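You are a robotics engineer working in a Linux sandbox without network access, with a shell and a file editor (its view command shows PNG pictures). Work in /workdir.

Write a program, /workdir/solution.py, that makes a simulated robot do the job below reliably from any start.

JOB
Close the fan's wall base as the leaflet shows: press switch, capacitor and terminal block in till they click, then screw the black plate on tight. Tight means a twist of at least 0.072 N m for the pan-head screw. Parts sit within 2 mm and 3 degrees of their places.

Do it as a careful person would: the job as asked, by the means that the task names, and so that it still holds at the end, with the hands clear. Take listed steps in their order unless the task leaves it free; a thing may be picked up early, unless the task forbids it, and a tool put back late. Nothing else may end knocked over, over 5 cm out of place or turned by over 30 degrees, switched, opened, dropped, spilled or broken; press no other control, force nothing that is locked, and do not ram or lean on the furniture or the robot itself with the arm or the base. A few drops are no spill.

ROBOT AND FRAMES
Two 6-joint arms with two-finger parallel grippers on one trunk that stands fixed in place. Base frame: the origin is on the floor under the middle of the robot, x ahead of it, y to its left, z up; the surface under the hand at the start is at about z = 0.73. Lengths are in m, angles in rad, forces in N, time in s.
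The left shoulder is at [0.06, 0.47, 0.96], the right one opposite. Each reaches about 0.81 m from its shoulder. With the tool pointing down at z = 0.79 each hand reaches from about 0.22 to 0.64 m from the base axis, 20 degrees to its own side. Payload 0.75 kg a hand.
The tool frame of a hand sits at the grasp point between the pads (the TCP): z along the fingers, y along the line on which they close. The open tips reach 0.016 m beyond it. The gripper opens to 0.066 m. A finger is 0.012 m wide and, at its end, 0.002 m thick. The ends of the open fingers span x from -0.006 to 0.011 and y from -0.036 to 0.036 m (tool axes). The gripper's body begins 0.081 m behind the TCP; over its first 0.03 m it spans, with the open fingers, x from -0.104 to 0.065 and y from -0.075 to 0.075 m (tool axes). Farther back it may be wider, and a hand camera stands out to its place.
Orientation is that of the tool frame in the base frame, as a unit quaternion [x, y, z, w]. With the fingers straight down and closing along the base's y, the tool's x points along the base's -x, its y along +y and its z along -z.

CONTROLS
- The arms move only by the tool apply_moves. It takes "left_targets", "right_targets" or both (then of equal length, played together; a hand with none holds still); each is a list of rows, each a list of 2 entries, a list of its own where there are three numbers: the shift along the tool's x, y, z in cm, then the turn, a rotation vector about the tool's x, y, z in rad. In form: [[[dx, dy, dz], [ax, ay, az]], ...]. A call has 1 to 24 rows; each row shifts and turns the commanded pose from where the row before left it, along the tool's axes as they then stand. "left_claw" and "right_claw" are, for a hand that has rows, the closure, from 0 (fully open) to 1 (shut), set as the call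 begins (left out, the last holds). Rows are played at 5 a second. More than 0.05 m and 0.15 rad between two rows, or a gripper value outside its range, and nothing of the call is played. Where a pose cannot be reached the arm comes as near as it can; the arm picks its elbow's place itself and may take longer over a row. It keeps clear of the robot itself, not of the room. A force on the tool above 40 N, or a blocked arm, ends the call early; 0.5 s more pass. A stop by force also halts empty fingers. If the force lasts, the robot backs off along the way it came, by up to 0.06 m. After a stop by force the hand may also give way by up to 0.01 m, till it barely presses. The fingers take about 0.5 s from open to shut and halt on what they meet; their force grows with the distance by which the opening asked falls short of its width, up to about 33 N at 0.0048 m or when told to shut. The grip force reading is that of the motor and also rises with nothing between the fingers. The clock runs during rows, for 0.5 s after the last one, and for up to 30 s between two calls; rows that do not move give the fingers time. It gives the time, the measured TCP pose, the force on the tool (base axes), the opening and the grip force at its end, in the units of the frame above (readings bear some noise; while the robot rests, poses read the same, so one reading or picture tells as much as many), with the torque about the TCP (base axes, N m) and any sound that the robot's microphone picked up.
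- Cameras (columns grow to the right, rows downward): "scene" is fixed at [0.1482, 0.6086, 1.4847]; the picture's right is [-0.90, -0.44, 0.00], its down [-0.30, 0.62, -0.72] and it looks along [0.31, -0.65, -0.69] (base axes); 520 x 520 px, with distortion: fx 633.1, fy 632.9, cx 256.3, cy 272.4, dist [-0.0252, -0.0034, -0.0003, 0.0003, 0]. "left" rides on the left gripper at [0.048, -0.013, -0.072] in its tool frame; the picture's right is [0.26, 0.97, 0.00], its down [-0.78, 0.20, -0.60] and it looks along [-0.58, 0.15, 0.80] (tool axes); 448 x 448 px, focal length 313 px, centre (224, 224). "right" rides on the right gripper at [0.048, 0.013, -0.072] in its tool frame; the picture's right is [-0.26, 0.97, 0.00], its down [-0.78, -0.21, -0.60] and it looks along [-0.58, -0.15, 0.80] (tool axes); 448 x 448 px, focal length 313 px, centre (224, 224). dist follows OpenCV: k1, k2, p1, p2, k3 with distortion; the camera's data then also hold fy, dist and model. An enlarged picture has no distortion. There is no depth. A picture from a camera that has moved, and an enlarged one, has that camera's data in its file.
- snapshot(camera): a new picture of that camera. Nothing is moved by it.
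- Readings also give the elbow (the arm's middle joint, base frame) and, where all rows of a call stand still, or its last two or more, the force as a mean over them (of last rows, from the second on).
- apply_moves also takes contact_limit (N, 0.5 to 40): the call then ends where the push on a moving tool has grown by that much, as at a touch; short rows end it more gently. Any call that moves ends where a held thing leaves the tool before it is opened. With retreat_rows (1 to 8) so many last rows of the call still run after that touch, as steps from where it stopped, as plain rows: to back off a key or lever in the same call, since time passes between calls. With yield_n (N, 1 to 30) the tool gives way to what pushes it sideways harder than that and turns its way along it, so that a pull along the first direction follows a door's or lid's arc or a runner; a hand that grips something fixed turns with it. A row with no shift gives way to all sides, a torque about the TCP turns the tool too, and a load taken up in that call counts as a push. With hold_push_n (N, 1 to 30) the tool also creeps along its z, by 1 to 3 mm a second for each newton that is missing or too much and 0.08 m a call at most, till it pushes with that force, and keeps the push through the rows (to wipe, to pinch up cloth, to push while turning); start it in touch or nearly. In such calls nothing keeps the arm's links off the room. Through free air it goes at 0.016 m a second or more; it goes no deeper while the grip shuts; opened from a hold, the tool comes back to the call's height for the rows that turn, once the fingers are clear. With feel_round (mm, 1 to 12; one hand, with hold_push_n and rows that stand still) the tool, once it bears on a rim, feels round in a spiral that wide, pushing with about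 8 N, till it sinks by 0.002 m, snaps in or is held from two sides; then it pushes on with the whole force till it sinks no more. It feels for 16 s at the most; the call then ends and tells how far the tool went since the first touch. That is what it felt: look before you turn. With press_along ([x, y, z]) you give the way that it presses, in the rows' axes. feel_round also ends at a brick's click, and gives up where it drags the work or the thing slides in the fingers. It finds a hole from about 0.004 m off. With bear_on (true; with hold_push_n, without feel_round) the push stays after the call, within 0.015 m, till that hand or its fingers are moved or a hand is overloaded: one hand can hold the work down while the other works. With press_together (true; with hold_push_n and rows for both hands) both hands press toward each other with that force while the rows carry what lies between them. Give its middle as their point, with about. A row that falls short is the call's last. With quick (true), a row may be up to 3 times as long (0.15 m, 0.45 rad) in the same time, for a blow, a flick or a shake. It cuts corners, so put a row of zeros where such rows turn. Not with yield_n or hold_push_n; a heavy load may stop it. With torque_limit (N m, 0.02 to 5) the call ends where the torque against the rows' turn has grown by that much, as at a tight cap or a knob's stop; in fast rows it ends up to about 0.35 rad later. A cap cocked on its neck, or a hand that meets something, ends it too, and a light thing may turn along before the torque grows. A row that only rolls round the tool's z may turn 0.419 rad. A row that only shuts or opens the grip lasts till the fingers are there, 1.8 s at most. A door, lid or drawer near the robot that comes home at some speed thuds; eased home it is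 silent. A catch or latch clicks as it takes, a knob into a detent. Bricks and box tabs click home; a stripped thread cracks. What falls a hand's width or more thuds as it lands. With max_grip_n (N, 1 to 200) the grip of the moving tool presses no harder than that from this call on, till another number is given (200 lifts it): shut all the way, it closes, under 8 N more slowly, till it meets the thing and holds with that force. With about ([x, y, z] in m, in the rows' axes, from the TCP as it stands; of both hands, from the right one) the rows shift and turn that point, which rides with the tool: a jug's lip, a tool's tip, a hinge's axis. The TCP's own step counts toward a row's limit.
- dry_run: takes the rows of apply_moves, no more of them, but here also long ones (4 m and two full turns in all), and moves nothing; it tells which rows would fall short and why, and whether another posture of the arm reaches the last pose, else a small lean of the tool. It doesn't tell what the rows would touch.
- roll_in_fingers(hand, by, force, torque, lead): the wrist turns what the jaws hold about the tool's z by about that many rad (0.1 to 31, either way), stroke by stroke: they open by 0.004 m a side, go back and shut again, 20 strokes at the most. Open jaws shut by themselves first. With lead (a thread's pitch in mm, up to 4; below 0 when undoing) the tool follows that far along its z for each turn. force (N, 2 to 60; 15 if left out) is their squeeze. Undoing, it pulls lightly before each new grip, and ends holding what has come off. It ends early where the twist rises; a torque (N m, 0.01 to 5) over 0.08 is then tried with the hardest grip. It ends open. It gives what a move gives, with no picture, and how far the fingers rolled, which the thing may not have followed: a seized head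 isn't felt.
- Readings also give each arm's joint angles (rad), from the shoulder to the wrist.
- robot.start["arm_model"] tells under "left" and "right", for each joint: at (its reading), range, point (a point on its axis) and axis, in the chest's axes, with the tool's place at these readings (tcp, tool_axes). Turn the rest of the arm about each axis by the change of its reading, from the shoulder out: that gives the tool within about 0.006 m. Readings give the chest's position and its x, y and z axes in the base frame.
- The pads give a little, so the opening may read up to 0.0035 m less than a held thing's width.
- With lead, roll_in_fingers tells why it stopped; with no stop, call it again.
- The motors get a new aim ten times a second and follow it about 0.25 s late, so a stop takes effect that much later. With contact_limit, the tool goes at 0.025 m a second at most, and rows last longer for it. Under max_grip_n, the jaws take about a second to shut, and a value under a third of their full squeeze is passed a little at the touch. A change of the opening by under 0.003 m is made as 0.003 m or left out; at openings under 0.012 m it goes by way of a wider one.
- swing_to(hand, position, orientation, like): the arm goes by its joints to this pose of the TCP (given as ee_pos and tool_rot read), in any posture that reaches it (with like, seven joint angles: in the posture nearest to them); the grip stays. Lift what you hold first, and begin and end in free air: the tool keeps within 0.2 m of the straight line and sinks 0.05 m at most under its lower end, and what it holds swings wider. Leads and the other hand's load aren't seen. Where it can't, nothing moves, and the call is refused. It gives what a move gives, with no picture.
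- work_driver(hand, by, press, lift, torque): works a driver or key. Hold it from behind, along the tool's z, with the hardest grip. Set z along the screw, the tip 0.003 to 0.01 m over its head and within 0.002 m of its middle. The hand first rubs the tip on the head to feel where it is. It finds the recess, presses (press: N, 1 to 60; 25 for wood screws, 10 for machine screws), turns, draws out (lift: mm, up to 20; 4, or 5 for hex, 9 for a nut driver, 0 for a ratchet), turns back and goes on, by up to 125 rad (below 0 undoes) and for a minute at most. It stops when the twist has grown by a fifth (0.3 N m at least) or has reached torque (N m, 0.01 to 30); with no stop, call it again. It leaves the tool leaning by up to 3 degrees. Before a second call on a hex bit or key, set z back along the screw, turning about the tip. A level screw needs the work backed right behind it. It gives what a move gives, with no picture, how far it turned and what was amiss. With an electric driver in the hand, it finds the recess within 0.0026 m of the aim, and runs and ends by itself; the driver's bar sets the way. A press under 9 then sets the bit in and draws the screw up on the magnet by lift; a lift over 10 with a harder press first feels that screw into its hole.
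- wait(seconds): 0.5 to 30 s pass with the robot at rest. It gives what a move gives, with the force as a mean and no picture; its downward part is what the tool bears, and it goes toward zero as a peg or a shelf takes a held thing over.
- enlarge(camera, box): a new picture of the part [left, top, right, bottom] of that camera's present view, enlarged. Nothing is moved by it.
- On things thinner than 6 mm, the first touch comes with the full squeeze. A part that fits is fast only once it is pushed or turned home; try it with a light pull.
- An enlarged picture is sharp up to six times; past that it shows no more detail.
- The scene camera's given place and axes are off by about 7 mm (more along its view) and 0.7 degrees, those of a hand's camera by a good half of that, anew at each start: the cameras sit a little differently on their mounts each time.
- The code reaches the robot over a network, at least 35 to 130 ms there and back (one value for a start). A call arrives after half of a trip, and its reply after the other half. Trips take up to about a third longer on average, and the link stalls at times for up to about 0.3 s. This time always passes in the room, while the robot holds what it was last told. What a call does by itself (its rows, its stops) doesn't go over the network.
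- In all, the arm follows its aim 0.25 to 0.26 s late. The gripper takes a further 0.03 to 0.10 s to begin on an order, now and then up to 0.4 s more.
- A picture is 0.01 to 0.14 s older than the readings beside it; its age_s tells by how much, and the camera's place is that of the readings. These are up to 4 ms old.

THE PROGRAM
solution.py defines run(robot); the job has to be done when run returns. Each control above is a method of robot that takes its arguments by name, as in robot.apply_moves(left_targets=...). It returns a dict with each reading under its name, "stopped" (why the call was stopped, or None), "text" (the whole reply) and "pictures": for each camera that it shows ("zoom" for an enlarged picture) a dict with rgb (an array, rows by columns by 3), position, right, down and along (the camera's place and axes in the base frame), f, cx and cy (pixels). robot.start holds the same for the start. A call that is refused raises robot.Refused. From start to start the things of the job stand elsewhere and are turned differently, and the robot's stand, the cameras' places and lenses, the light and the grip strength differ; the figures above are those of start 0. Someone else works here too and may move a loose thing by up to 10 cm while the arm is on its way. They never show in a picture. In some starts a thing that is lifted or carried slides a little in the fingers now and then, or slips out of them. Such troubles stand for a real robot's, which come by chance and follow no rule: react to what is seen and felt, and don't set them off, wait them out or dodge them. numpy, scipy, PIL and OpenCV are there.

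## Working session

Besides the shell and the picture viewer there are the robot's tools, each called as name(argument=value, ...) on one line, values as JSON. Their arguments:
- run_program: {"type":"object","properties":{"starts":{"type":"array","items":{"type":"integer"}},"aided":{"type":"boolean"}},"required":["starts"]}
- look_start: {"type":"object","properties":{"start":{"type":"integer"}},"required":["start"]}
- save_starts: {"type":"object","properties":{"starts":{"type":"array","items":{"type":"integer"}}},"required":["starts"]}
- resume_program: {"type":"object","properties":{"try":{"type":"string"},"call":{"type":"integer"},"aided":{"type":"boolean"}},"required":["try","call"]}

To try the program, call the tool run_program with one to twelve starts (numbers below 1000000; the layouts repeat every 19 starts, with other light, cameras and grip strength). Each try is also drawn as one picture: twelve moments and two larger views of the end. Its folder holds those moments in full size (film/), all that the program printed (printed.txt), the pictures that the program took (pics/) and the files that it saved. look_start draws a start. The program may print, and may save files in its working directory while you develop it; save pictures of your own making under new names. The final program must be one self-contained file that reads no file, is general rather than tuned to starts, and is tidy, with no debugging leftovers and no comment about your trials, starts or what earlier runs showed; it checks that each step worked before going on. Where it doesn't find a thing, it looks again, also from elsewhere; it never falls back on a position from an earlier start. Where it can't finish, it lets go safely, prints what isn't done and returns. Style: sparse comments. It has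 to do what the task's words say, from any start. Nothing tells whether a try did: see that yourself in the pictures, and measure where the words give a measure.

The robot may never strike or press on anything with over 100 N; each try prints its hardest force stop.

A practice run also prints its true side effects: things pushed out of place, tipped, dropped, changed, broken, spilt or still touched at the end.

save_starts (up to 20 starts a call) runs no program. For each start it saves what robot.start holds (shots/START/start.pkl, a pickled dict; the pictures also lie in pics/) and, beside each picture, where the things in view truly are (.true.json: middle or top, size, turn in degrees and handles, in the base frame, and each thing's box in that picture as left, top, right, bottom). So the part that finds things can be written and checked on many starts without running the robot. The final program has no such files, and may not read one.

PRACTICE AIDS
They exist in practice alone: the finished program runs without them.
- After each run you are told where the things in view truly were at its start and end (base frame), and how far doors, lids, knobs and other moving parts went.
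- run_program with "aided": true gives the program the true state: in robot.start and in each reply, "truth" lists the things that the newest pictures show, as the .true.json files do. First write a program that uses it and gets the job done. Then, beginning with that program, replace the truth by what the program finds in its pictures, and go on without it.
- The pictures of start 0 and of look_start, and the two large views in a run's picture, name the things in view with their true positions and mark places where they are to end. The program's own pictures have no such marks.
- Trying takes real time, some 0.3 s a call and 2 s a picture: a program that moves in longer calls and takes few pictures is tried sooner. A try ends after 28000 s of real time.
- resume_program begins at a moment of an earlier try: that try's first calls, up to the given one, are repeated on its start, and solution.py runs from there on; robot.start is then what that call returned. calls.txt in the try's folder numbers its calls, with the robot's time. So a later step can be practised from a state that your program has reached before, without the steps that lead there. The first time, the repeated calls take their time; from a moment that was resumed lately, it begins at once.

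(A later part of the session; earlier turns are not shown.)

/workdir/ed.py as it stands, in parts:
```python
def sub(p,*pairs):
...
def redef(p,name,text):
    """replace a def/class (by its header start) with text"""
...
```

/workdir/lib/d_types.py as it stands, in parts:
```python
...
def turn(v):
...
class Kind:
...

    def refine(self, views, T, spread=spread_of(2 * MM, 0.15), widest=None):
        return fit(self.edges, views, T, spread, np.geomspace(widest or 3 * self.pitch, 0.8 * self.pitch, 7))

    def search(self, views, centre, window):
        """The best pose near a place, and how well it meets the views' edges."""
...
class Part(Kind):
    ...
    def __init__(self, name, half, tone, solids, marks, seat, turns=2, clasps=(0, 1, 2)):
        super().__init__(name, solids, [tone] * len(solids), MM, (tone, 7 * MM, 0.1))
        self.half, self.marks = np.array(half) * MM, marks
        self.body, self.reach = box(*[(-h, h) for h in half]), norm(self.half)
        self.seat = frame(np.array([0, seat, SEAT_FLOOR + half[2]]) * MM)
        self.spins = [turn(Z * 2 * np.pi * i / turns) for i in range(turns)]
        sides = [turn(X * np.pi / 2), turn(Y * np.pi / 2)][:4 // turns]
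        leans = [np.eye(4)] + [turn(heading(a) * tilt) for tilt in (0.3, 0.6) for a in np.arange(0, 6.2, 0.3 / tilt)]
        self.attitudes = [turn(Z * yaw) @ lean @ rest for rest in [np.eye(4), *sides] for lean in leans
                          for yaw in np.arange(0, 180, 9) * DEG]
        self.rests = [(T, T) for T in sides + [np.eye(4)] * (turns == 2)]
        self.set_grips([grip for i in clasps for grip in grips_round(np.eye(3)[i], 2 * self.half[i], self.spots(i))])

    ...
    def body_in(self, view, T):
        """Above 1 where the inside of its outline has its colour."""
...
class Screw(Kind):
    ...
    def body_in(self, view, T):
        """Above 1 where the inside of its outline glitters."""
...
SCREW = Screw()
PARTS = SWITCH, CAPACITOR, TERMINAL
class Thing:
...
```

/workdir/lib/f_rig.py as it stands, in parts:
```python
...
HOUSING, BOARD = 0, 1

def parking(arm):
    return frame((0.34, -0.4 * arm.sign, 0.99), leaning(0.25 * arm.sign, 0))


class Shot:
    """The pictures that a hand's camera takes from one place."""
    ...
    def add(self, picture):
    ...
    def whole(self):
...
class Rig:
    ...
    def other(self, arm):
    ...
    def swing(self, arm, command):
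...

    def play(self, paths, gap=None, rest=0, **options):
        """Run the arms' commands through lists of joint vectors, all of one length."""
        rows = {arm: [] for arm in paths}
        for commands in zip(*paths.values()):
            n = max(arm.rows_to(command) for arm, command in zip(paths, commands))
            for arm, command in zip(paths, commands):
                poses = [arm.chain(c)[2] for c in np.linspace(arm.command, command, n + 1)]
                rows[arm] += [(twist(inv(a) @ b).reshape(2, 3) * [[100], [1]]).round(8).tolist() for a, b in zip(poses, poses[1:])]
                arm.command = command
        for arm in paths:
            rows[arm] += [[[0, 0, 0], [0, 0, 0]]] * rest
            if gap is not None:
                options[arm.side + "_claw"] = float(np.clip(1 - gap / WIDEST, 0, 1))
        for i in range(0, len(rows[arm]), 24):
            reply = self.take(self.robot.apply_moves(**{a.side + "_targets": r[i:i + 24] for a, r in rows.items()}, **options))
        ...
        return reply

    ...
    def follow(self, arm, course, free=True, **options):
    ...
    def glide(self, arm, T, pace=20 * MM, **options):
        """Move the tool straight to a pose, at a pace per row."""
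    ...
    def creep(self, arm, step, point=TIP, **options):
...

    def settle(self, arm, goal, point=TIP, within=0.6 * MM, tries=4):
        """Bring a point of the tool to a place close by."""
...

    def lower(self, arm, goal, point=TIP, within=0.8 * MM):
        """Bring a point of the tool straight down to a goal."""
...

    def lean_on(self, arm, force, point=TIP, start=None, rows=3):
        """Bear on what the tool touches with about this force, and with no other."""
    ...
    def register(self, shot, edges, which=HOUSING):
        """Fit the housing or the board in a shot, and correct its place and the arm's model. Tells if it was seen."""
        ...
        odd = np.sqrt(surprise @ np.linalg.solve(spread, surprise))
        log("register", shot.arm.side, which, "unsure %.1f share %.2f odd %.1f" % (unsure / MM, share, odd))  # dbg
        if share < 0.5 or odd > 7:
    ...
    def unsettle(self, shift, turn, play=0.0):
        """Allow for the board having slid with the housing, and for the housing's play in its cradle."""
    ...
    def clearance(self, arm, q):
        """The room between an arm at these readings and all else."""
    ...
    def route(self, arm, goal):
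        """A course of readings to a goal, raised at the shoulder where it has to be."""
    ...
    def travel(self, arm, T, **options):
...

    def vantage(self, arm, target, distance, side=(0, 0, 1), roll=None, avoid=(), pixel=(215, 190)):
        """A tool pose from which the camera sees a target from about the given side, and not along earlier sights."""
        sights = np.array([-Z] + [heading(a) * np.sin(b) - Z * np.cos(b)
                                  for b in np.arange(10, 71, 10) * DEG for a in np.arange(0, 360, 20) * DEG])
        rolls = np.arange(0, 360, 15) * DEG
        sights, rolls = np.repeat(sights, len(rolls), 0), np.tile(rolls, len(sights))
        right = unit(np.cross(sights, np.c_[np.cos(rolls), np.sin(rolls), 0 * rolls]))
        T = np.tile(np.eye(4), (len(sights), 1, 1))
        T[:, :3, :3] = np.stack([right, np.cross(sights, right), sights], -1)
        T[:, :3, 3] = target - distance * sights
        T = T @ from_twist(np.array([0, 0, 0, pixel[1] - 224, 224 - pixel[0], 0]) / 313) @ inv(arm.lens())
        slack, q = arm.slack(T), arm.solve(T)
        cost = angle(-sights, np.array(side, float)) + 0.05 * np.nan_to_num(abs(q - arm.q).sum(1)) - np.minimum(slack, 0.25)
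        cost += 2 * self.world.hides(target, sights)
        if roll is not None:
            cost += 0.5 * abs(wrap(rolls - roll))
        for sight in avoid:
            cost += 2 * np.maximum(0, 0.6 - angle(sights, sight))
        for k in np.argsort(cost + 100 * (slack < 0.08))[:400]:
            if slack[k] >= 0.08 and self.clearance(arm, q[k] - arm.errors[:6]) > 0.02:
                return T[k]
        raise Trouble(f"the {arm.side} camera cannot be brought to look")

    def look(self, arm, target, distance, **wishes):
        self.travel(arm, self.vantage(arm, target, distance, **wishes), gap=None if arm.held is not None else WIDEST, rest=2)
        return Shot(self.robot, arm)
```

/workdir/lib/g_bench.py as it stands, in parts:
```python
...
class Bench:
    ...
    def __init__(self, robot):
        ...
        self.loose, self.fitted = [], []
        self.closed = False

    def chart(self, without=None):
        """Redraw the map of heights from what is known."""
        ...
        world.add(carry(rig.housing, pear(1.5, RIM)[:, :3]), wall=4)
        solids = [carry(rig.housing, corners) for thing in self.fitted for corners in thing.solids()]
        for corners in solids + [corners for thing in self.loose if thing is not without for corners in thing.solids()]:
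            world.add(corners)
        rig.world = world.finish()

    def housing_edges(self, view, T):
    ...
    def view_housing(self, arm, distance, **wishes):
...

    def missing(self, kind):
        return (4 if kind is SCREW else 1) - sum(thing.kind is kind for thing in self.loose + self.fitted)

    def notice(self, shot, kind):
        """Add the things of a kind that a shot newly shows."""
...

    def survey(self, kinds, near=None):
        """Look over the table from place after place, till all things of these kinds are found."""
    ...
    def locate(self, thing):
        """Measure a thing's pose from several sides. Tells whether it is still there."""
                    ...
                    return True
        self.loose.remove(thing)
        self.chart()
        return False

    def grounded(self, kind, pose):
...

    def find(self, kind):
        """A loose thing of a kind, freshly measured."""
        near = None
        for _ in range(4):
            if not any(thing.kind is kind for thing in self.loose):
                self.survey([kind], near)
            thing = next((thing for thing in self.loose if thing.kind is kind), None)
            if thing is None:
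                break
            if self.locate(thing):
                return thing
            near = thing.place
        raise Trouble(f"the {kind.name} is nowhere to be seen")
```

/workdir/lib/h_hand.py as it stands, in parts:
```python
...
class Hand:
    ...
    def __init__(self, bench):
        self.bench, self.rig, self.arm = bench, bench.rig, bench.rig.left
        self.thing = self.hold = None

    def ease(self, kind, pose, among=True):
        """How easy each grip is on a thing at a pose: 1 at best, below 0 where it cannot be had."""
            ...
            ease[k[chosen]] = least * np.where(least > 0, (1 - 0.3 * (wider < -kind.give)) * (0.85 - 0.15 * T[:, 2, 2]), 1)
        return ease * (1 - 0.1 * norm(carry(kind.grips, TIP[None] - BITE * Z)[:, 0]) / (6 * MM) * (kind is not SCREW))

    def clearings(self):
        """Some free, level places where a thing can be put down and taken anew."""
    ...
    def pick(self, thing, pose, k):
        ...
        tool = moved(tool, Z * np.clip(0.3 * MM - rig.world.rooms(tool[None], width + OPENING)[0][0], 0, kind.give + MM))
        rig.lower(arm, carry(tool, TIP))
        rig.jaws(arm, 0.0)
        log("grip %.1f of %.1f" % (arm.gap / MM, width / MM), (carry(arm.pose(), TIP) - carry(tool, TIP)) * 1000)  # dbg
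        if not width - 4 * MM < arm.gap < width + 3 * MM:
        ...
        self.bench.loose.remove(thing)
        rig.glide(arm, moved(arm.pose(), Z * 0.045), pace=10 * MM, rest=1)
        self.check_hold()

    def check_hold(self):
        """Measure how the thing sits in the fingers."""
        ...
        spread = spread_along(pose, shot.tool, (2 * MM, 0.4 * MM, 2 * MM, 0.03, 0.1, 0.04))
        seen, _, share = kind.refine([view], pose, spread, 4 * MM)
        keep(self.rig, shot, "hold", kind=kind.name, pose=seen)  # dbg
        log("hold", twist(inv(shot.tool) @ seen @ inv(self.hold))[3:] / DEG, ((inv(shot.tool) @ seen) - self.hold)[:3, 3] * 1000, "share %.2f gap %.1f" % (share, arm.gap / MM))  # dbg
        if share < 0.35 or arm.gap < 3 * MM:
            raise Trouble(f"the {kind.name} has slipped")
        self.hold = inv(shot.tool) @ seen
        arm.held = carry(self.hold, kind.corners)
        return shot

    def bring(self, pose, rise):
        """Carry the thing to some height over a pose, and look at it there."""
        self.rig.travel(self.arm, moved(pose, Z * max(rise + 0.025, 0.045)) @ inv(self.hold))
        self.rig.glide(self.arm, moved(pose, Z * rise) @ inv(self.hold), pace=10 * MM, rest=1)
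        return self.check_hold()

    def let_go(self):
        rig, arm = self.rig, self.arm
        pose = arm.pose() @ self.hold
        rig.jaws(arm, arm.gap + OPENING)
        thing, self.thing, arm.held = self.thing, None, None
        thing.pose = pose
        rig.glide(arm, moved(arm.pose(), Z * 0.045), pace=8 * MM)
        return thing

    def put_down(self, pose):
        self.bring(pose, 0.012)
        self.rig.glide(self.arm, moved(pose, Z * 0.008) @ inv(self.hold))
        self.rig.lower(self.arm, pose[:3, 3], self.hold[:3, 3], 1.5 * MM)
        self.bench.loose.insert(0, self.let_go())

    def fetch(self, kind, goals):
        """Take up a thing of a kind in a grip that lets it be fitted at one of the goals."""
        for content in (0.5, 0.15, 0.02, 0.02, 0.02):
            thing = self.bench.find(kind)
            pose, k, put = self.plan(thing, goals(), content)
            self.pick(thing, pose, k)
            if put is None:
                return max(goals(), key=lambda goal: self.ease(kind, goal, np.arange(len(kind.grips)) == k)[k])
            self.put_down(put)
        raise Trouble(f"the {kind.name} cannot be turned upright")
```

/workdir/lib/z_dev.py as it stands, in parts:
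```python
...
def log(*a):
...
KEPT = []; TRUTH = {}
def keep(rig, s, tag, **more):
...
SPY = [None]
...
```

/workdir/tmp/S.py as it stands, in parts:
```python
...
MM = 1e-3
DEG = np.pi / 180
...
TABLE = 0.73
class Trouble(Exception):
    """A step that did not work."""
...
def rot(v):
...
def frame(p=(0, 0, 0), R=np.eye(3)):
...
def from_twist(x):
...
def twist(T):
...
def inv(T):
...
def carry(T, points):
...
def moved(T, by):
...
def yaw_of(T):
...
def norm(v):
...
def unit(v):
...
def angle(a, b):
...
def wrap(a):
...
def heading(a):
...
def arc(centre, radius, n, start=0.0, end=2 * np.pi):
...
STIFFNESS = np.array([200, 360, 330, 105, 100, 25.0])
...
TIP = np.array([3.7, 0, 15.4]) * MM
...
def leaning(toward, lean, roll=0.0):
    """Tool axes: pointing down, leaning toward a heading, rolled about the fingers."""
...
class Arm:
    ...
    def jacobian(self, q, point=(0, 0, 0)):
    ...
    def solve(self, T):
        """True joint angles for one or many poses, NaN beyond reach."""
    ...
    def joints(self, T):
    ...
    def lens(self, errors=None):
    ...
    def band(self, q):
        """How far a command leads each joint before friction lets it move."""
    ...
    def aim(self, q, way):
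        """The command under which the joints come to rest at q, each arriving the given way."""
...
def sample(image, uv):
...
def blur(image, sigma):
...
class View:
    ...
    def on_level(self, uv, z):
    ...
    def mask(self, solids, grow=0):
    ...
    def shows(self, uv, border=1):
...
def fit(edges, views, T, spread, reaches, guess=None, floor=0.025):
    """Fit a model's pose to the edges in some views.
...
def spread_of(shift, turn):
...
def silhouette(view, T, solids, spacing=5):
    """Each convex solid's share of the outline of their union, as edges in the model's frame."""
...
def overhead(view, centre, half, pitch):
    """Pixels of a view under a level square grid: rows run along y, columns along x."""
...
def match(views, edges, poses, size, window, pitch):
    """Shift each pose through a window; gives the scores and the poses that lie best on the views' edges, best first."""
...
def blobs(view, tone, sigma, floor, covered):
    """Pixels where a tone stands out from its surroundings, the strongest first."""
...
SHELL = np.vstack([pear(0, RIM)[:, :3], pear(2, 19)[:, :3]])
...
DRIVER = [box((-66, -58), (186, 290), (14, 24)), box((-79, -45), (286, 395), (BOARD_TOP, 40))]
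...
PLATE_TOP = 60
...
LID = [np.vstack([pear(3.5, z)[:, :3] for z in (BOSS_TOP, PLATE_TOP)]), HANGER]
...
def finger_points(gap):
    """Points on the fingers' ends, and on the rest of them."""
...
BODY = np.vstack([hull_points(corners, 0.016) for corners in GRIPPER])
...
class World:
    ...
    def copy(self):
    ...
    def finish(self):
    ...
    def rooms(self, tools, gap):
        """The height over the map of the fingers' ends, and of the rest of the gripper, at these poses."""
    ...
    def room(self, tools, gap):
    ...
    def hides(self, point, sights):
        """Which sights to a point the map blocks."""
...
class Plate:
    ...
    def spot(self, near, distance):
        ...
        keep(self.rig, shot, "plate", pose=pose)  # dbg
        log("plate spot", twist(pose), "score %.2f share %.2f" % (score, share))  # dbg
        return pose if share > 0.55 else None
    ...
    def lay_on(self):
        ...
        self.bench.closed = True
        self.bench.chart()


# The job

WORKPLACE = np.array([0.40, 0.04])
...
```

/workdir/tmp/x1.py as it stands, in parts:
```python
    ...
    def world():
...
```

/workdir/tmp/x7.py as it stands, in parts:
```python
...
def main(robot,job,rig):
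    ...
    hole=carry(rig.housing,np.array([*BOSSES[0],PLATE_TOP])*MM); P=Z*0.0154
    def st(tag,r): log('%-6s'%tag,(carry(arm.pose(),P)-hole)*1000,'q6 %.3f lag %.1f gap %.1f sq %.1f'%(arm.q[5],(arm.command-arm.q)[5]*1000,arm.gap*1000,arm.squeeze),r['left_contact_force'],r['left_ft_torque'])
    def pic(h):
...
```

View /workdir/tmp/out.png

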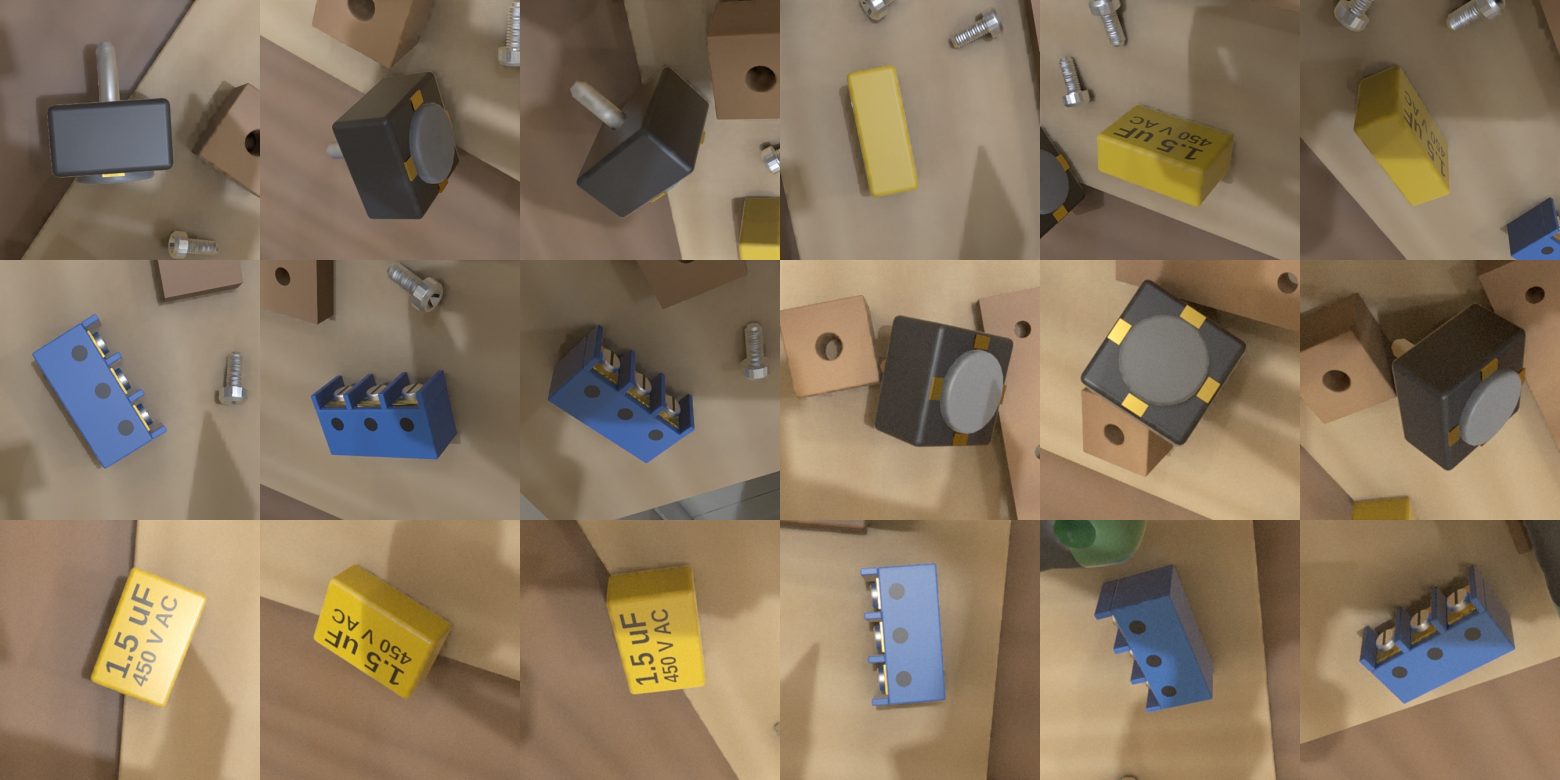

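```bash
cd /workdir
cp -r lib lib_bak_034
python - <<'E'
from ed import *
# ---------------- rig
sub('f_rig.py','''                for arm in paths:
                    self.swing(arm, arm.aim(arm.q, np.zeros(6)))
                raise Trouble''','''                for arm in paths:
                    self.reset(arm)
                raise Trouble''',
'''    def play(self, paths''','''    def reset(self, arm):
        """Give an arm a known command where it stands."""
        try:
            self.swing(arm, arm.aim(arm.q, np.zeros(6)))
        except self.robot.Refused:
            arm.command = arm.q.copy()
        arm.lead = np.zeros(6)

    def play(self, paths''')
redef('f_rig.py','def settle','''
    def settle(self, arm, goal, point=TIP, within=0.6 * MM, tries=4, height=0.5):
        """Bring a point of the tool to a place close by; height is the weight of a miss in z."""
        for _ in range(tries):
            miss = goal - carry(arm.pose(), point)
            if norm(miss * (1, 1, height)) < within:
                break
            self.creep(arm, 0.9 * miss, point)
''')
redef('f_rig.py','def lean_on','''
    def lean_on(self, arm, forces, point=TIP, start=None, rows=3):
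        """Bear on what the tool touches with about these forces, one after the other."""
        q, commands = arm.q if start is None else start, [arm.command]
        for force in np.atleast_2d(forces):
            give = arm.jacobian(q, point)[:3].T @ force / STIFFNESS
            commands += list(np.linspace(commands[-1], arm.aim(q, np.sign(give) * (abs(give) > 0.002)) + give, rows + 1)[1:])
        arm.lead = np.clip(commands[-1] - arm.aim(q, np.zeros(6)), -arm.band(q), arm.band(q))
        return self.play({arm: commands[1:]}, rest=1)

    def wiggle(self, arm, push, point, start, sideways):
        """Bear down and nudge to all sides, so that a held thing finds its seat."""
        self.lean_on(arm, [sideways * heading(a) - Z * push for a in np.arange(9) * np.pi / 4] + [-Z * push], point, start, 2)
''')
redef('f_rig.py','def park','''
    def rise(self, arm, height=0.045, pace=10 * MM):
        """Lift the tool, as straight up as the arm's reach allows."""
        T = arm.pose()
        inward = unit((arm.shoulder - T[:3, 3]) * (1, 1, 0))
        ways = [moved(T, height * (Z + k * inward)) for k in (0, 0.2, 0.5)] + [moved(T, Z * height / 2)]
        self.glide(arm, next((way for way in ways if arm.slack(way) > 0), T), pace=pace, rest=1)

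    def park(self, arm):
        if norm(twist(inv(parking(arm)) @ arm.pose())) > 0.05:
            self.travel(arm, parking(arm))

    def shadow(self, arm, target, sights):
        """Which sights to a target pass through a hand."""
        points = carry(inv(arm.pose()), target - sights[:, None] * np.arange(10, 160, 8)[:, None] * MM) - TIP
        return ((abs(points[..., 2] + 0.1) < 0.105) & (norm(points[..., :2]) < 0.015 - 0.7 * points[..., 2])).any(1)
''')
sub('f_rig.py','cost += 2 * self.world.hides(target, sights)','cost += 2 * (self.world.hides(target, sights) | self.shadow(self.other(arm), target, sights))')
redef('f_rig.py','def vantage','''
    def vantage(self, arm, target, distance, side=(0, 0, 1), roll=None, avoid=(), pixel=(215, 190)):
        """A tool pose from which the camera sees a target from about the given side, and not along earlier sights."""
        sights = np.array([-Z] + [heading(a) * np.sin(b) - Z * np.cos(b)
                                  for b in np.arange(10, 71, 10) * DEG for a in np.arange(0, 360, 20) * DEG])
        wish = angle(-sights, np.array(side, float)) + sum(2 * np.maximum(0, 0.6 - angle(sights, sight)) for sight in avoid)
        wish += 2 * (self.world.hides(target, sights) | self.shadow(self.other(arm), target, sights))
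        sights, wish, rolls, farther = (np.repeat(sights, 72, 0), np.repeat(wish, 72), *np.tile(
            np.array(list(itertools.product(np.arange(0, 360, 15) * DEG, (0, 0.04, 0.08)))), (len(sights), 1)).T)
        right = unit(np.cross(sights, np.c_[np.cos(rolls), np.sin(rolls), 0 * rolls]))
        T = np.tile(np.eye(4), (len(sights), 1, 1))
        T[:, :3, :3] = np.stack([right, np.cross(sights, right), sights], -1)
        T[:, :3, 3] = target - (distance + farther)[:, None] * sights
        T = T @ from_twist(np.array([0, 0, 0, pixel[1] - 224, 224 - pixel[0], 0]) / 313) @ inv(arm.lens())
        slack, q = arm.slack(T), arm.solve(T)
        cost = wish + 6 * farther + 0.05 * np.nan_to_num(abs(q - arm.q).sum(1)) - np.minimum(slack, 0.25)
        if roll is not None:
            cost += 0.5 * abs(wrap(rolls - roll))
        for k in np.argsort(cost + 100 * (slack < 0.08))[:1200]:
            if slack[k] >= 0.08 and self.clearance(arm, q[k] - arm.errors[:6]) > 0.02:
                try:
                    return self.route(arm, arm.joints(T[k]))
                except Trouble:
                    continue
        raise Trouble(f"the {arm.side} camera cannot be brought to look")
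''')
sub('f_rig.py','''"""A tool pose from which the camera sees a target from about the given side, and not along earlier sights."""''',
'''"""The way to a place where the camera sees a target from about the given side, not along earlier sights."""''',
'self.travel(arm, self.vantage(arm, target, distance, **wishes), gap','self.follow(arm, self.vantage(arm, target, distance, **wishes), gap')

# ---------------- kinds
redef('d_types.py','def refine','''
    def refine(self, views, T, spread=spread_of(2 * MM, 0.15), widest=None, sunk=0.0):
        """Fit a pose to the views, but for what lies below the level that the thing is sunk in."""
        def edges(view, T):
            return [(tone, E[carry(T, E[:, :3])[:, 2] > sunk]) for tone, E in self.edges(view, T)]

        return fit(edges, views, T, spread, np.geomspace(widest or 3 * self.pitch, 0.8 * self.pitch, 7))

    def search_in_fingers(self, views, T, tool, spread):
        """The pose of a held thing that may have slid or turned between the pads, and how well it fits."""
        pivot = moved(tool, tool[:3, :3] @ TIP)
        poses = [pivot @ turn(Y * a) @ inv(pivot) @ T for a in np.array([0, *np.outer(range(7, 60, 7), (1, -1)).ravel()]) * DEG]
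        ranked = match(views, self.rough, poses, 1.6 * self.size, np.full(3, 5 * MM), self.pitch)
        T, _, share = max((self.refine(views, pose, spread) for _, pose in ranked[:3]), key=lambda result: result[2])
        return T, share
''')
sub('d_types.py','''self.plain''','''self.plain''') if False else None
sub('d_types.py','''MM, (tone, 7 * MM, 0.1))''','''MM, (tone, 7 * MM, 0.1))''')

# ---------------- bench
sub('g_bench.py','''        self.closed = False
''','''        self.plate, self.closed = None, False
        self.lost = None
''','''        solids = [carry(rig.housing, corners) for thing in self.fitted for corners in thing.solids()]
        for corners in solids + [corners for thing in self.loose if thing is not without for corners in thing.solids()]:
            world.add(corners)
        rig.world = world.finish()
''','''        for corners in self.solids(without) + ([] if self.plate is None else [carry(self.plate, solid) for solid in LID]):
            world.add(corners)
        rig.world = world.finish()

    def solids(self, without=None):
        return ([carry(self.rig.housing, corners) for thing in self.fitted for corners in thing.solids()]
                + [corners for thing in self.loose if thing is not without for corners in thing.solids()])
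''','''    def missing(self, kind):''','''    def find_housing(self, arm, looks=1):
        """Measure the housing's place anew, from farther off each time that it is not where it was."""
        sides = Z, (-0.5, -0.5 * arm.sign, 1), (-0.4, 0.3 * arm.sign, 1)
        misses = 0
        self.rig.unsettle(3 * MM, 0.015, MM)
        for side in sides * 3:
            if self.view_housing(arm, 0.24 + 0.02 * misses, side=side):
                looks -= 1
                if looks <= 0:
                    return
            else:
                misses, looks = misses + 1, 2
                self.rig.unsettle(0.012 * misses, 0.05 * misses, MM)
        raise Trouble("the housing is nowhere to be seen")

    def glance(self, arm):
        """Correct the housing's place from where a hand stands, past what it holds."""
        shot = Shot(self.robot, arm)
        view = shot.whole()
        view.hidden |= view.mask([carry(shot.tool, arm.held)], 6)
        self.rig.unsettle(MM, 0.005, 0.5 * MM)
        self.rig.register(shot, self.housing_edges)
        keep(self.rig, shot, "glance")  # dbg

    def missing(self, kind):''')
redef('g_bench.py','def notice','''
    def notice(self, shot, kind, anywhere):
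        """Add the things of a kind that a shot newly shows; unless they may be anywhere, off the housing only."""
        rig, view = self.rig, shot.views[0]
        tone, size, floor = kind.blob
        known = [*(carry(rig.board, corners) for corners in DRIVER), *self.solids()] + [carry(rig.housing, SHELL)] * (not anywhere)
        scale = view.f / (view.pose[2, 3] - TABLE)
        covered = view.mask(known, 2 * MM * scale)
        for tone in {tone, kind.tones[0] if anywhere and kind is not SCREW else tone}:
            for uv in blobs(view, tone, size * scale, floor, covered)[:3 + 2 * self.missing(kind) + 4 * anywhere]:
                ray = np.vstack([view.on_level(uv, TABLE + z * MM + 0.5 * kind.reach) for z in range(62, -1, -1)])
                place = ray[np.argmax(ray[:, 2] - 0.5 * kind.reach < rig.world.level(ray) + MM)]
                ground = rig.world.level(place)
                on_table = place[0] > 0.19 and place[1] < self.home[1, 3] + 0.57
                if not (self.missing(kind) and (on_table or ground > TABLE + MM) and ground < TABLE + (0.065 if anywhere else 0.035)):
                    continue
                zoom = shot.zoom(place, 1.8 * kind.size)
                pose, share, score = kind.search([zoom], place, (0.6 * kind.reach, 0.6 * kind.reach, 0))
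                log("notice", kind.name, place * 1000, "share %.2f score %.2f body %.2f" % (share, score, kind.body_in(zoom, pose)))  # dbg
                new = all(norm(thing.place - pose[:3, 3]) > 6 * MM for thing in self.loose)
                if new and share > 0.5 and score > kind.plain and kind.body_in(zoom, pose) > 1:
                    self.loose.append(Thing(kind, pose))
                    self.chart()
''')
redef('g_bench.py','def survey','''
    def survey(self, done):
        """Look over the table from place after place, first where a thing was lost, till enough is found."""
        rig = self.rig
        spots = [carry(rig.board, (0, y, 0.015)) for y in (0.19, 0.33)]
        spots += [np.array([x, self.home[1, 3] + y, 0.745]) for x in (self.home[0, 3] + 0.09, 0.28) for y in (0.2, 0.34)]
        spots += [carry(rig.board, (x, y, 0.015)) for y in (0.26, 0.1, 0.4, -0.06) for x in (0.11, -0.11)]
        spots += [carry(rig.housing, (0, y, 0.04)) for y in (0.06, -0.06)]
        if self.lost is not None:
            near = np.r_[self.lost[:2], min(rig.world.level(self.lost), TABLE + 0.06) + 0.01]
            spots = [near] + sorted(spots, key=lambda spot: norm(spot - near))
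        for side, spot in itertools.product((Z, (-0.4, 0.4, 1), (0.2, -0.5, 1)), spots):
            if done():
                return
            shot = rig.look(rig.left, spot, 0.25, side=side)
            shot.whole()
            rig.register(shot, board_edges, BOARD)
            self.chart()
            for kind in (*PARTS, SCREW):
                if self.missing(kind):
                    self.notice(shot, kind, self.lost is not None and self.closed == (kind is SCREW))
            keep(rig, shot, "survey")  # dbg
''')
sub('g_bench.py','''        self.loose.remove(thing)
        self.chart()
        return False''','''        self.loose.remove(thing)
        self.lost = thing.place
        self.chart()
        return False''')
redef('g_bench.py','def find(self','''
    def find(self, kind):
        """A loose thing of a kind, freshly measured."""
        for _ in range(5):
            self.survey(lambda: any(thing.kind is kind for thing in self.loose))
            thing = next((thing for thing in self.loose if thing.kind is kind), None)
            if thing is None:
                break
            if self.locate(thing):
                return thing
        raise Trouble(f"the {kind.name} is nowhere to be seen")
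''')

# ---------------- hand
sub('h_hand.py','''        self.thing = self.hold = None
''','''        self.thing = self.hold = None
        self.misses = []
''','''        return ease * (1 - 0.1''','''        for miss in self.misses:
            alike = (norm(tools[:, :3, 3] - miss[:3, 3]) < 0.015) & ((tools[:, :3, :3] * miss[:3, :3]).sum((1, 2)) > 2.9)
            ease[alike & (ease > 0)] *= 0.3
        return ease * (1 - 0.1''',
'''        rig.lower(arm, carry(tool, TIP))
''','''        rig.lower(arm, carry(tool, TIP))
        self.misses.append(tool)
''','''        rig.glide(arm, moved(arm.pose(), Z * 0.045), pace=10 * MM, rest=1)
        self.check_hold()
''','''        self.bench.chart()
        rig.rise(arm)
        self.check_hold()
        self.misses.pop()
''','''        rig.glide(arm, moved(arm.pose(), Z * 0.045), pace=8 * MM)
        return thing''','''        rig.rise(arm, pace=8 * MM)
        return thing''',
'''        seen, _, share = kind.refine([view], pose, spread, 4 * MM)
''','''        seen, _, share = kind.refine([view], pose, spread, 4 * MM)
        if share < 0.6:
            log("hold doubtful %.2f" % share)  # dbg
            seen, share = max((seen, share), kind.search_in_fingers([view], pose, shot.tool, spread), key=lambda result: result[1])
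''','''        arm.held = carry(self.hold, kind.corners)
        return shot
''','''        arm.held = carry(self.hold, kind.corners)
''')
redef('h_hand.py','def bring','''
    def bring(self, pose, rise):
        """Carry the thing to some height over a pose, and look at it there."""
        self.rig.travel(self.arm, moved(pose, Z * max(rise + 0.025, 0.045)) @ inv(self.hold))
        self.rig.glide(self.arm, moved(pose, Z * rise) @ inv(self.hold), pace=10 * MM, rest=1)
        self.check_hold()
        tool = pose @ inv(self.hold)
        ends, rest = self.rig.world.rooms(tool[None], self.arm.gap)
        if self.arm.slack(tool) < 0 or ends[0] < -4 * MM or rest[0] < -2 * MM:
            raise Trouble(f"the {self.thing.kind.name} has shifted in the fingers")
''')
redef('h_hand.py','def put_down','''
    def put_down(self, pose):
        self.bring(pose, 0.012)
        self.rig.glide(self.arm, moved(pose, Z * 0.008) @ inv(self.hold))
        self.rig.lower(self.arm, pose[:3, 3], self.hold[:3, 3], 1.5 * MM)
        self.bench.loose.insert(0, self.let_go())
        self.bench.chart()

    def get_free(self):
        """After a mishap: lay down what is still held, or note where it was lost."""
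        rig, arm = self.rig, self.arm
        if self.thing is None:
            return
        self.bench.lost = carry(arm.pose(), TIP)
        if arm.gap > 3 * MM:
            rig.rise(arm)
            for spot, yaw in itertools.product(self.clearings(), np.array([0, 30, -30, 60, -60, 90, -90]) * DEG):
                tool = turn(Z * yaw) @ arm.pose()
                solid = carry(tool, np.vstack([carry(self.hold, self.thing.kind.corners), finger_points(arm.gap)[0], BODY]))
                tool = moved(tool, spot + Z * MM - np.r_[carry(tool, TIP)[:2], solid[:, 2].min()])
                if min(arm.slack(tool), arm.slack(moved(tool, Z * 0.045))) > 0 and rig.world.room(tool[None], arm.gap)[0] > -5 * MM:
                    rig.travel(arm, moved(tool, Z * 0.045))
                    rig.glide(arm, tool, pace=6 * MM, free=False)
                    self.bench.loose.insert(0, self.let_go())
                    return
        self.thing = arm.held = None
''')
E
cat > lib/i_screws.py <<'E'
# The screws: dropped into their holes by the left hand, then turned between the fingertips

TIGHT = 0.072
LEAD = 0.8 * MM / (2 * np.pi)
HEAD_TOP, HEAD_HEIGHT, SCREW_TIP = 8 * MM, 4.2 * MM, -8.2 * MM
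STANDING = 4.8 * MM
HOLE_EDGES = [("any", arc(0 * Z, 3, 24))]
RING_EDGES = [("any", np.vstack([arc(8 * Z, 3.6, 32), arc(8 * Z, 2.85, 28)]))]
ROUND_HEAD = 15 * MM
WRIST = 2.85


def screw_at(boss, height):
    """The pose of an upright screw whose head is some way above the plate."""
    return frame(np.array([*boss, PLATE_TOP]) * MM + Z * (height + HEAD_HEIGHT - HEAD_TOP))


def recess(view, pose):
    """The look of a head's recess, as a unit vector."""
    points, uv = overhead(view, carry(pose, Z * HEAD_TOP), 2.6 * MM, 0.1 * MM)
    patch = sample(np.log(view.rgb.mean(2) + 20), uv)
    patch = (blur(patch, 1) - blur(patch, 5))[norm(points - points.mean((0, 1))) < 2.4 * MM]
    return unit(patch - patch.mean())


class Screws:
    def __init__(self, bench, hand):
        self.bench, self.rig, self.hand = bench, bench.rig, hand
        self.twists = {}

    def side_views(self, hole):
        """Two views of the held screw from the right hand, each placed by the hole that it shows."""
        rig, tool, views, sights = self.rig, self.rig.left.pose(), [], []
        across = tool[:3, 1] * np.sign(tool[:3, 1] @ (rig.right.shoulder - hole))
        ahead = unit(tool[:3, 2] * (1, 1, 0))
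        for side in (across + 0.5 * Z, across + 1.2 * ahead + Z, ahead + Z, across + 0.6 * ahead + 0.4 * Z):
            view = rig.look(rig.right, hole, 0.17, side=side, avoid=sights).zoom(hole + Z * 0.008, 0.022)
            sights.append(unit(hole - view.pose[:3, 3]))
            view.hidden |= view.mask([carry(tool @ self.hand.hold, solid) for solid in SCREW.solids])
            score, guess = match([view], lambda *_: HOLE_EDGES, [frame(hole)], 5 * MM, (5 * MM, 5 * MM, 0), 0.25 * MM)[0]
            seen, _, share = fit(lambda *_: HOLE_EDGES, [view], guess, spread_of(MM, 0.01), np.array([0.6, 0.4, 0.3, 0.2]) * MM, floor=0.01)
            log("hole", (seen[:3, 3] - hole) * 1000, sights[-1], "score %.2f share %.2f" % (score, share))  # dbg
            keep_view(view, "hole", carry(seen, HOLE_EDGES[0][1][:, :3]), pose=seen)  # dbg
            if share > 0.6:
                view.pose, view.hidden = moved(view.pose, hole - seen[:3, 3]), 0 * view.hidden
                views.append(view)
            if len(views) == 2:
                return views
        raise Trouble("a hole in the plate cannot be seen")

    def view_again(self, earlier, hole):
        view = Shot(self.bench.robot, self.rig.right).zoom(hole + Z * 0.008, 0.022)
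        view.pose = earlier.pose
        return view

    def insert(self, boss):
        rig, hand, arm = self.rig, self.hand, self.rig.left
        goal = hand.fetch(SCREW, lambda: [rig.housing @ screw_at(boss, 7 * MM) @ spin for spin in SCREW.spins])
        hole = carry(rig.housing, np.array([*boss, PLATE_TOP]) * MM)
        hand.bring(goal, 13 * MM)
        spread = spread_of(2 * MM, 0.12)
        for _ in range(5):
            views = self.side_views(hole)
            seen, share = SCREW.search_in_fingers(views, arm.pose() @ hand.hold, arm.pose(), spread)
            keep_view(views[0], "side", carry(seen, SCREW.corners), pose=seen), keep_view(views[1], "side", carry(seen, SCREW.corners), pose=seen)  # dbg
            log("side", (carry(seen, Z * SCREW_TIP) - hole) * 1000, "believed", (carry(arm.pose() @ hand.hold, Z * SCREW_TIP) - hole) * 1000, seen[:3, 2], "share %.2f" % share)  # dbg
            if share < 0.45:
                raise Trouble("the screw cannot be seen in the fingers")
            offset = carry(arm.pose() @ hand.hold, Z * 5 * MM) - carry(seen, Z * 5 * MM)
            hand.hold = inv(arm.pose()) @ moved(seen, offset)
            tip = carry(hand.hold, Z * SCREW_TIP)
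            if angle(seen[:3, 2], Z) < 9 * DEG:
                rig.lower(arm, hole + offset + Z * 1.5 * MM, tip, 0.4 * MM)
                for depth in (1.5, 4.5):
                    rig.creep(arm, hole + offset - Z * depth * MM - carry(arm.pose(), tip), tip)
                view = self.view_again(views[-1], hole)
                seen, _, share = SCREW.refine([view], moved(arm.pose() @ hand.hold, -offset), spread_of(0.7 * MM, 0.15), sunk=hole[2] + MM)
                miss = carry(seen, Z * SCREW_TIP) - hole
                keep_view(view, "in", carry(seen, SCREW.corners), pose=seen)  # dbg
                log("in", miss * 1000, (carry(arm.pose(), tip) - offset - hole) * 1000, seen[:3, 2], "share %.2f" % share)  # dbg
                if share > 0.4 and miss[2] < -1.5 * MM and norm(miss[:2]) < 2 * MM:
                    return self.leave(boss, views[-1], hole)
                rig.rise(arm, 0.012, 4 * MM)
            upright = frame(goal[:3, 3], rot(np.cross(seen[:3, 2], Z)) @ seen[:3, :3])
            rig.glide(arm, moved(upright, offset + Z * 13 * MM) @ inv(hand.hold), pace=5 * MM, rest=1)
        raise Trouble("the screw does not go into its hole")

    def leave(self, boss, earlier, hole):
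        """Let go of the screw, and see that it stands in its hole."""
        self.hand.let_go()
        view, expected = self.view_again(earlier, hole), self.rig.housing @ screw_at(boss, STANDING)
        seen, _, share = SCREW.refine([view], expected, spread_of(1.5 * MM, 0.1), 3 * MM, hole[2] + MM)
        keep_view(view, "left", carry(seen, SCREW.corners), pose=seen)  # dbg
        log("stands", (seen - expected)[:3, 3] * 1000, seen[:3, 2], "share %.2f" % share)  # dbg
        self.rig.park(self.rig.right)
        if share < 0.4 or norm((seen - expected)[:3, 3]) > 4 * MM:
            self.bench.lost = hole
            raise Trouble("the screw does not stand in its hole")
        self.bench.fitted.append(Thing(SCREW, screw_at(boss, STANDING)))
        self.bench.chart()

    def find_head(self, arm, pose, window=3 * MM):
        """A screw's pose by the ring on its head, and the look of its recess; None if it is not seen."""
        view = Shot(self.bench.robot, arm).zoom(carry(pose, Z * HEAD_TOP), 0.012)

        def edges(view, T):
            return RING_EDGES + [("any", *silhouette(view, T, SCREW.solids[:1], 8))]

        guess = match([view], edges, [pose], 0.012, (window, window, 0), 0.2 * MM)[0][1]
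        sight = unit(carry(guess, Z * HEAD_TOP) - view.pose[:3, 3])
        reaches = np.array([0.5, 0.4, 0.3, 0.25, 0.2, 0.15]) * MM
        fits = [fit(lambda *_: RING_EDGES, [view], moved(guess, sight * d * MM), spread_of(3 * MM, 0.02), reaches) for d in (0, -4, 4)]
        seen, _, share = max(fits, key=lambda result: result[2])
        keep_view(view, "head", carry(seen, RING_EDGES[0][1][:, :3]), pose=seen)  # dbg
        log("head", (seen - pose)[:3, 3] * 1000, "share %.2f" % share)  # dbg
        return (frame(carry(seen, Z * HEAD_TOP) - Z * HEAD_TOP), recess(view, seen)) if share > 0.62 else None

    def roll(self, arm, to, gap, push=0.0):
        """Set the fingers, then roll the wrist alone to an angle that grows clockwise."""
        start = arm.aim(arm.q, np.zeros(6))
        end = start - push * arm.jacobian(arm.q)[2] / STIFFNESS
        reply = self.rig.play({arm: [start] * (2 if gap else 3) + [end, np.r_[end[:5], arm.sign * to]]}, gap=gap, rest=1)
        arm.lead = np.zeros(6)
        return reply

    def feel(self, arm, by, steps):
        """Roll the wrist slowly on; gives the mean torque against it."""
        torques = []
        for _ in range(steps):
            commands = [arm.command + np.eye(6)[5] * arm.sign * by / steps * k / 3 for k in (1, 2, 3)]
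            torques.append(self.rig.play({arm: commands})[arm.side + "_ft_torque"][2])
        return np.mean(torques[1:])

    def straddle(self, boss):
        """Put the nearer hand round a head.

        Gives the arm, the screw's pose, the plate's level as felt, and the middle and length of the wrist's sweep
        within which lowered fingers keep off the rim.
        """
        rig = self.rig
        pose, outward = rig.housing @ screw_at(boss, STANDING / 2), np.array(boss) - (0, 60.5 if boss[1] > 0 else -84.5)
        tool = frame(carry(pose, Z * 0.002), leaning(yaw_of(rig.housing) + np.arctan2(outward[1], outward[0]), 0))
        arm = min(rig.arms, key=lambda arm: norm(arm.shoulder - tool[:3, 3]))
        inward = arm.sign * (arm.solve(tool) - arm.errors[:6])[5]
        first, last = max(inward - 1.4, -WRIST), min(inward + 1.4, WRIST)
        tool = tool @ turn(Z * ((first + last) / 2 - inward))
        rig.park(rig.other(arm))
        rig.travel(arm, moved(tool, Z * 0.055), gap=ROUND_HEAD)
        rig.glide(arm, moved(tool, Z * (TIP[2] + 0.013)), pace=8 * MM, rest=1)
        for to in ((first + last) / 2, first, last):
            self.roll(arm, to, ROUND_HEAD)
            found = self.find_head(arm, pose, 6 * MM)
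            if found:
                break
        else:
            raise Trouble("a screw's head cannot be seen")
        self.roll(arm, (first + last) / 2, ROUND_HEAD)
        pose, tips = found[0], Z * TIP[2]
        level = np.r_[pose[:2, 3], TABLE + PLATE_TOP * MM]
        rig.lower(arm, level + Z * 4 * MM, tips)
        rig.lean_on(arm, -Z * 5, tips, arm.joints(moved(arm.pose(), level - carry(arm.pose(), tips))))
        floor = carry(arm.pose(), tips)[2]
        log("floor", arm.side, (floor - level[2]) / MM, "head over it", (pose[2, 3] + HEAD_TOP - HEAD_HEIGHT - floor) / MM, first, last)  # dbg
        rig.lean_on(arm, Z * 0.5, tips)
        rig.settle(arm, np.r_[pose[:2, 3], floor + 3.5 * MM], tips, height=1)
        return arm, pose, floor, (first + last) / 2, last - first

    def tighten(self, boss):
        """Run a screw down stroke by stroke, then turn on till it has held against the hardest grip several times."""
        rig = self.rig
        arm, pose, floor, middle, sweep = self.straddle(boss)
        before, stalls, unseen, twists, lowest = None, 0, 0, [], np.inf
        height = pose[2, 3] + HEAD_TOP - HEAD_HEIGHT - floor
        for _ in range(70):
            strokes = [(0, 2 * WRIST, 1.9), (middle, 0.75 * np.pi, 0.65 if sweep > 2.3 else 9), (middle, 1.14, 0.5)]
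            centre, length = next(((c, a) for c, a, least in strokes if height > least * MM and not stalls), (middle, np.pi / 4))
            last = length == np.pi / 4
            self.roll(arm, centre - length / 2, ROUND_HEAD)
            found = self.find_head(arm, pose)
            unseen = 0 if found else unseen + 1
            if unseen > 3:
                raise Trouble("a screw's head cannot be seen")
            pose, look = found or (pose, None)
            height = pose[2, 3] + HEAD_TOP - HEAD_HEIGHT - floor
            likeness = 0 if before is None or look is None else before @ look
            stalls += likeness > 0.35 and (last or height < 1.2 * MM)
            log("stroke %.2f height %.2f like %.2f stalls %d" % (length, height / MM, likeness, stalls), twists, screw_truth(pose))  # dbg
            if stalls >= 6 and np.max(twists, initial=0) >= TIGHT or stalls >= 11:
                break
            level = max(height + 0.3 * MM, 2.9 * MM) if length > np.pi else max(height, 0) + 0.7 * MM
            rig.settle(arm, np.r_[pose[:2, 3], floor + level], np.array([(2.5 if last else 0.7) * MM, 0, TIP[2]]), tries=3, height=1.2)
            try:
                if last and stalls:
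                    self.roll(arm, centre - length / 2 - 0.2, ROUND_HEAD)
                    idle = self.feel(arm, 0.2, 4)
                    self.roll(arm, centre - length / 2, 0.0)
                    twists.append(self.feel(arm, length, 5) - idle)
                else:
                    self.roll(arm, centre + length / 2, 0.0, 3.0 * (length > np.pi and height > lowest - 0.3 * MM))
            except Trouble as trouble:
                log("stroke:", trouble)  # dbg
                look = None
            log("   grip %.1f" % (arm.gap / MM), (carry(arm.pose(), Z * TIP[2]) - np.r_[pose[:2, 3], floor]) * 1000)  # dbg
            before, lowest = look if 6.8 * MM < arm.gap < 9 * MM else None, min(lowest, height)
            height -= length * LEAD
        rig.rise(arm)
        if stalls < 6 or height > MM:
            raise Trouble("a screw does not go home")
        self.twists[boss] = max(twists, default=0.0)
E
cat >> lib/z_dev.py <<'E'
def keep_view(view, tag, points=(), **more):
    KEPT.append(dict(tag=tag, views=[dict(rgb=np.clip(view.rgb + .5, 0, 255).astype(np.uint8), f=view.f, cx=view.centre[0] + .5, cy=view.centre[1] + .5, pose=view.pose)], points=points, white=1.0, call=SPY[0].n if SPY[0] else 0, **more))
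def screw_truth(pose):
    T = [t for t in SPY[0].truth or [] if t['name'] == 'pan-head screw' and norm(np.array(t['centre']) - pose[:3, 3]) < .025]
    return [(t['centre'][2], t['yaw'], t['tilt']) for t in T]
E
```

```text
Traceback (most recent call last):
  File "<stdin>", line 40, in <module>
  File "/workdir/ed.py", line 8, in redef
    p='/workdir/lib/'+p; L=open(p).read().split('\n'); i=[k for k,l in enumerate(L) if l.lstrip().startswith(name)]; assert len(i)==1,(name,i); i=i[0]
                                                                                                                            ^^^^^^^^^
AssertionError: ('def park', [8, 280])
```

```bash
cd /tmp/bash_jobs.$UID/ && d=$(grep -l "def park', \[8" */stderr | head -1 | xargs dirname); ls -la $d
```

```text
total 12
drwx------ 3 agent agent 4096 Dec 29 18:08 .
drwxrwxrwt 4 root  root  4096 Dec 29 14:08 ..
drwx------ 2 agent agent 4096 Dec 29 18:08 07fb96760926dirname: missing operand
Try 'dirname --help' for more information.
```

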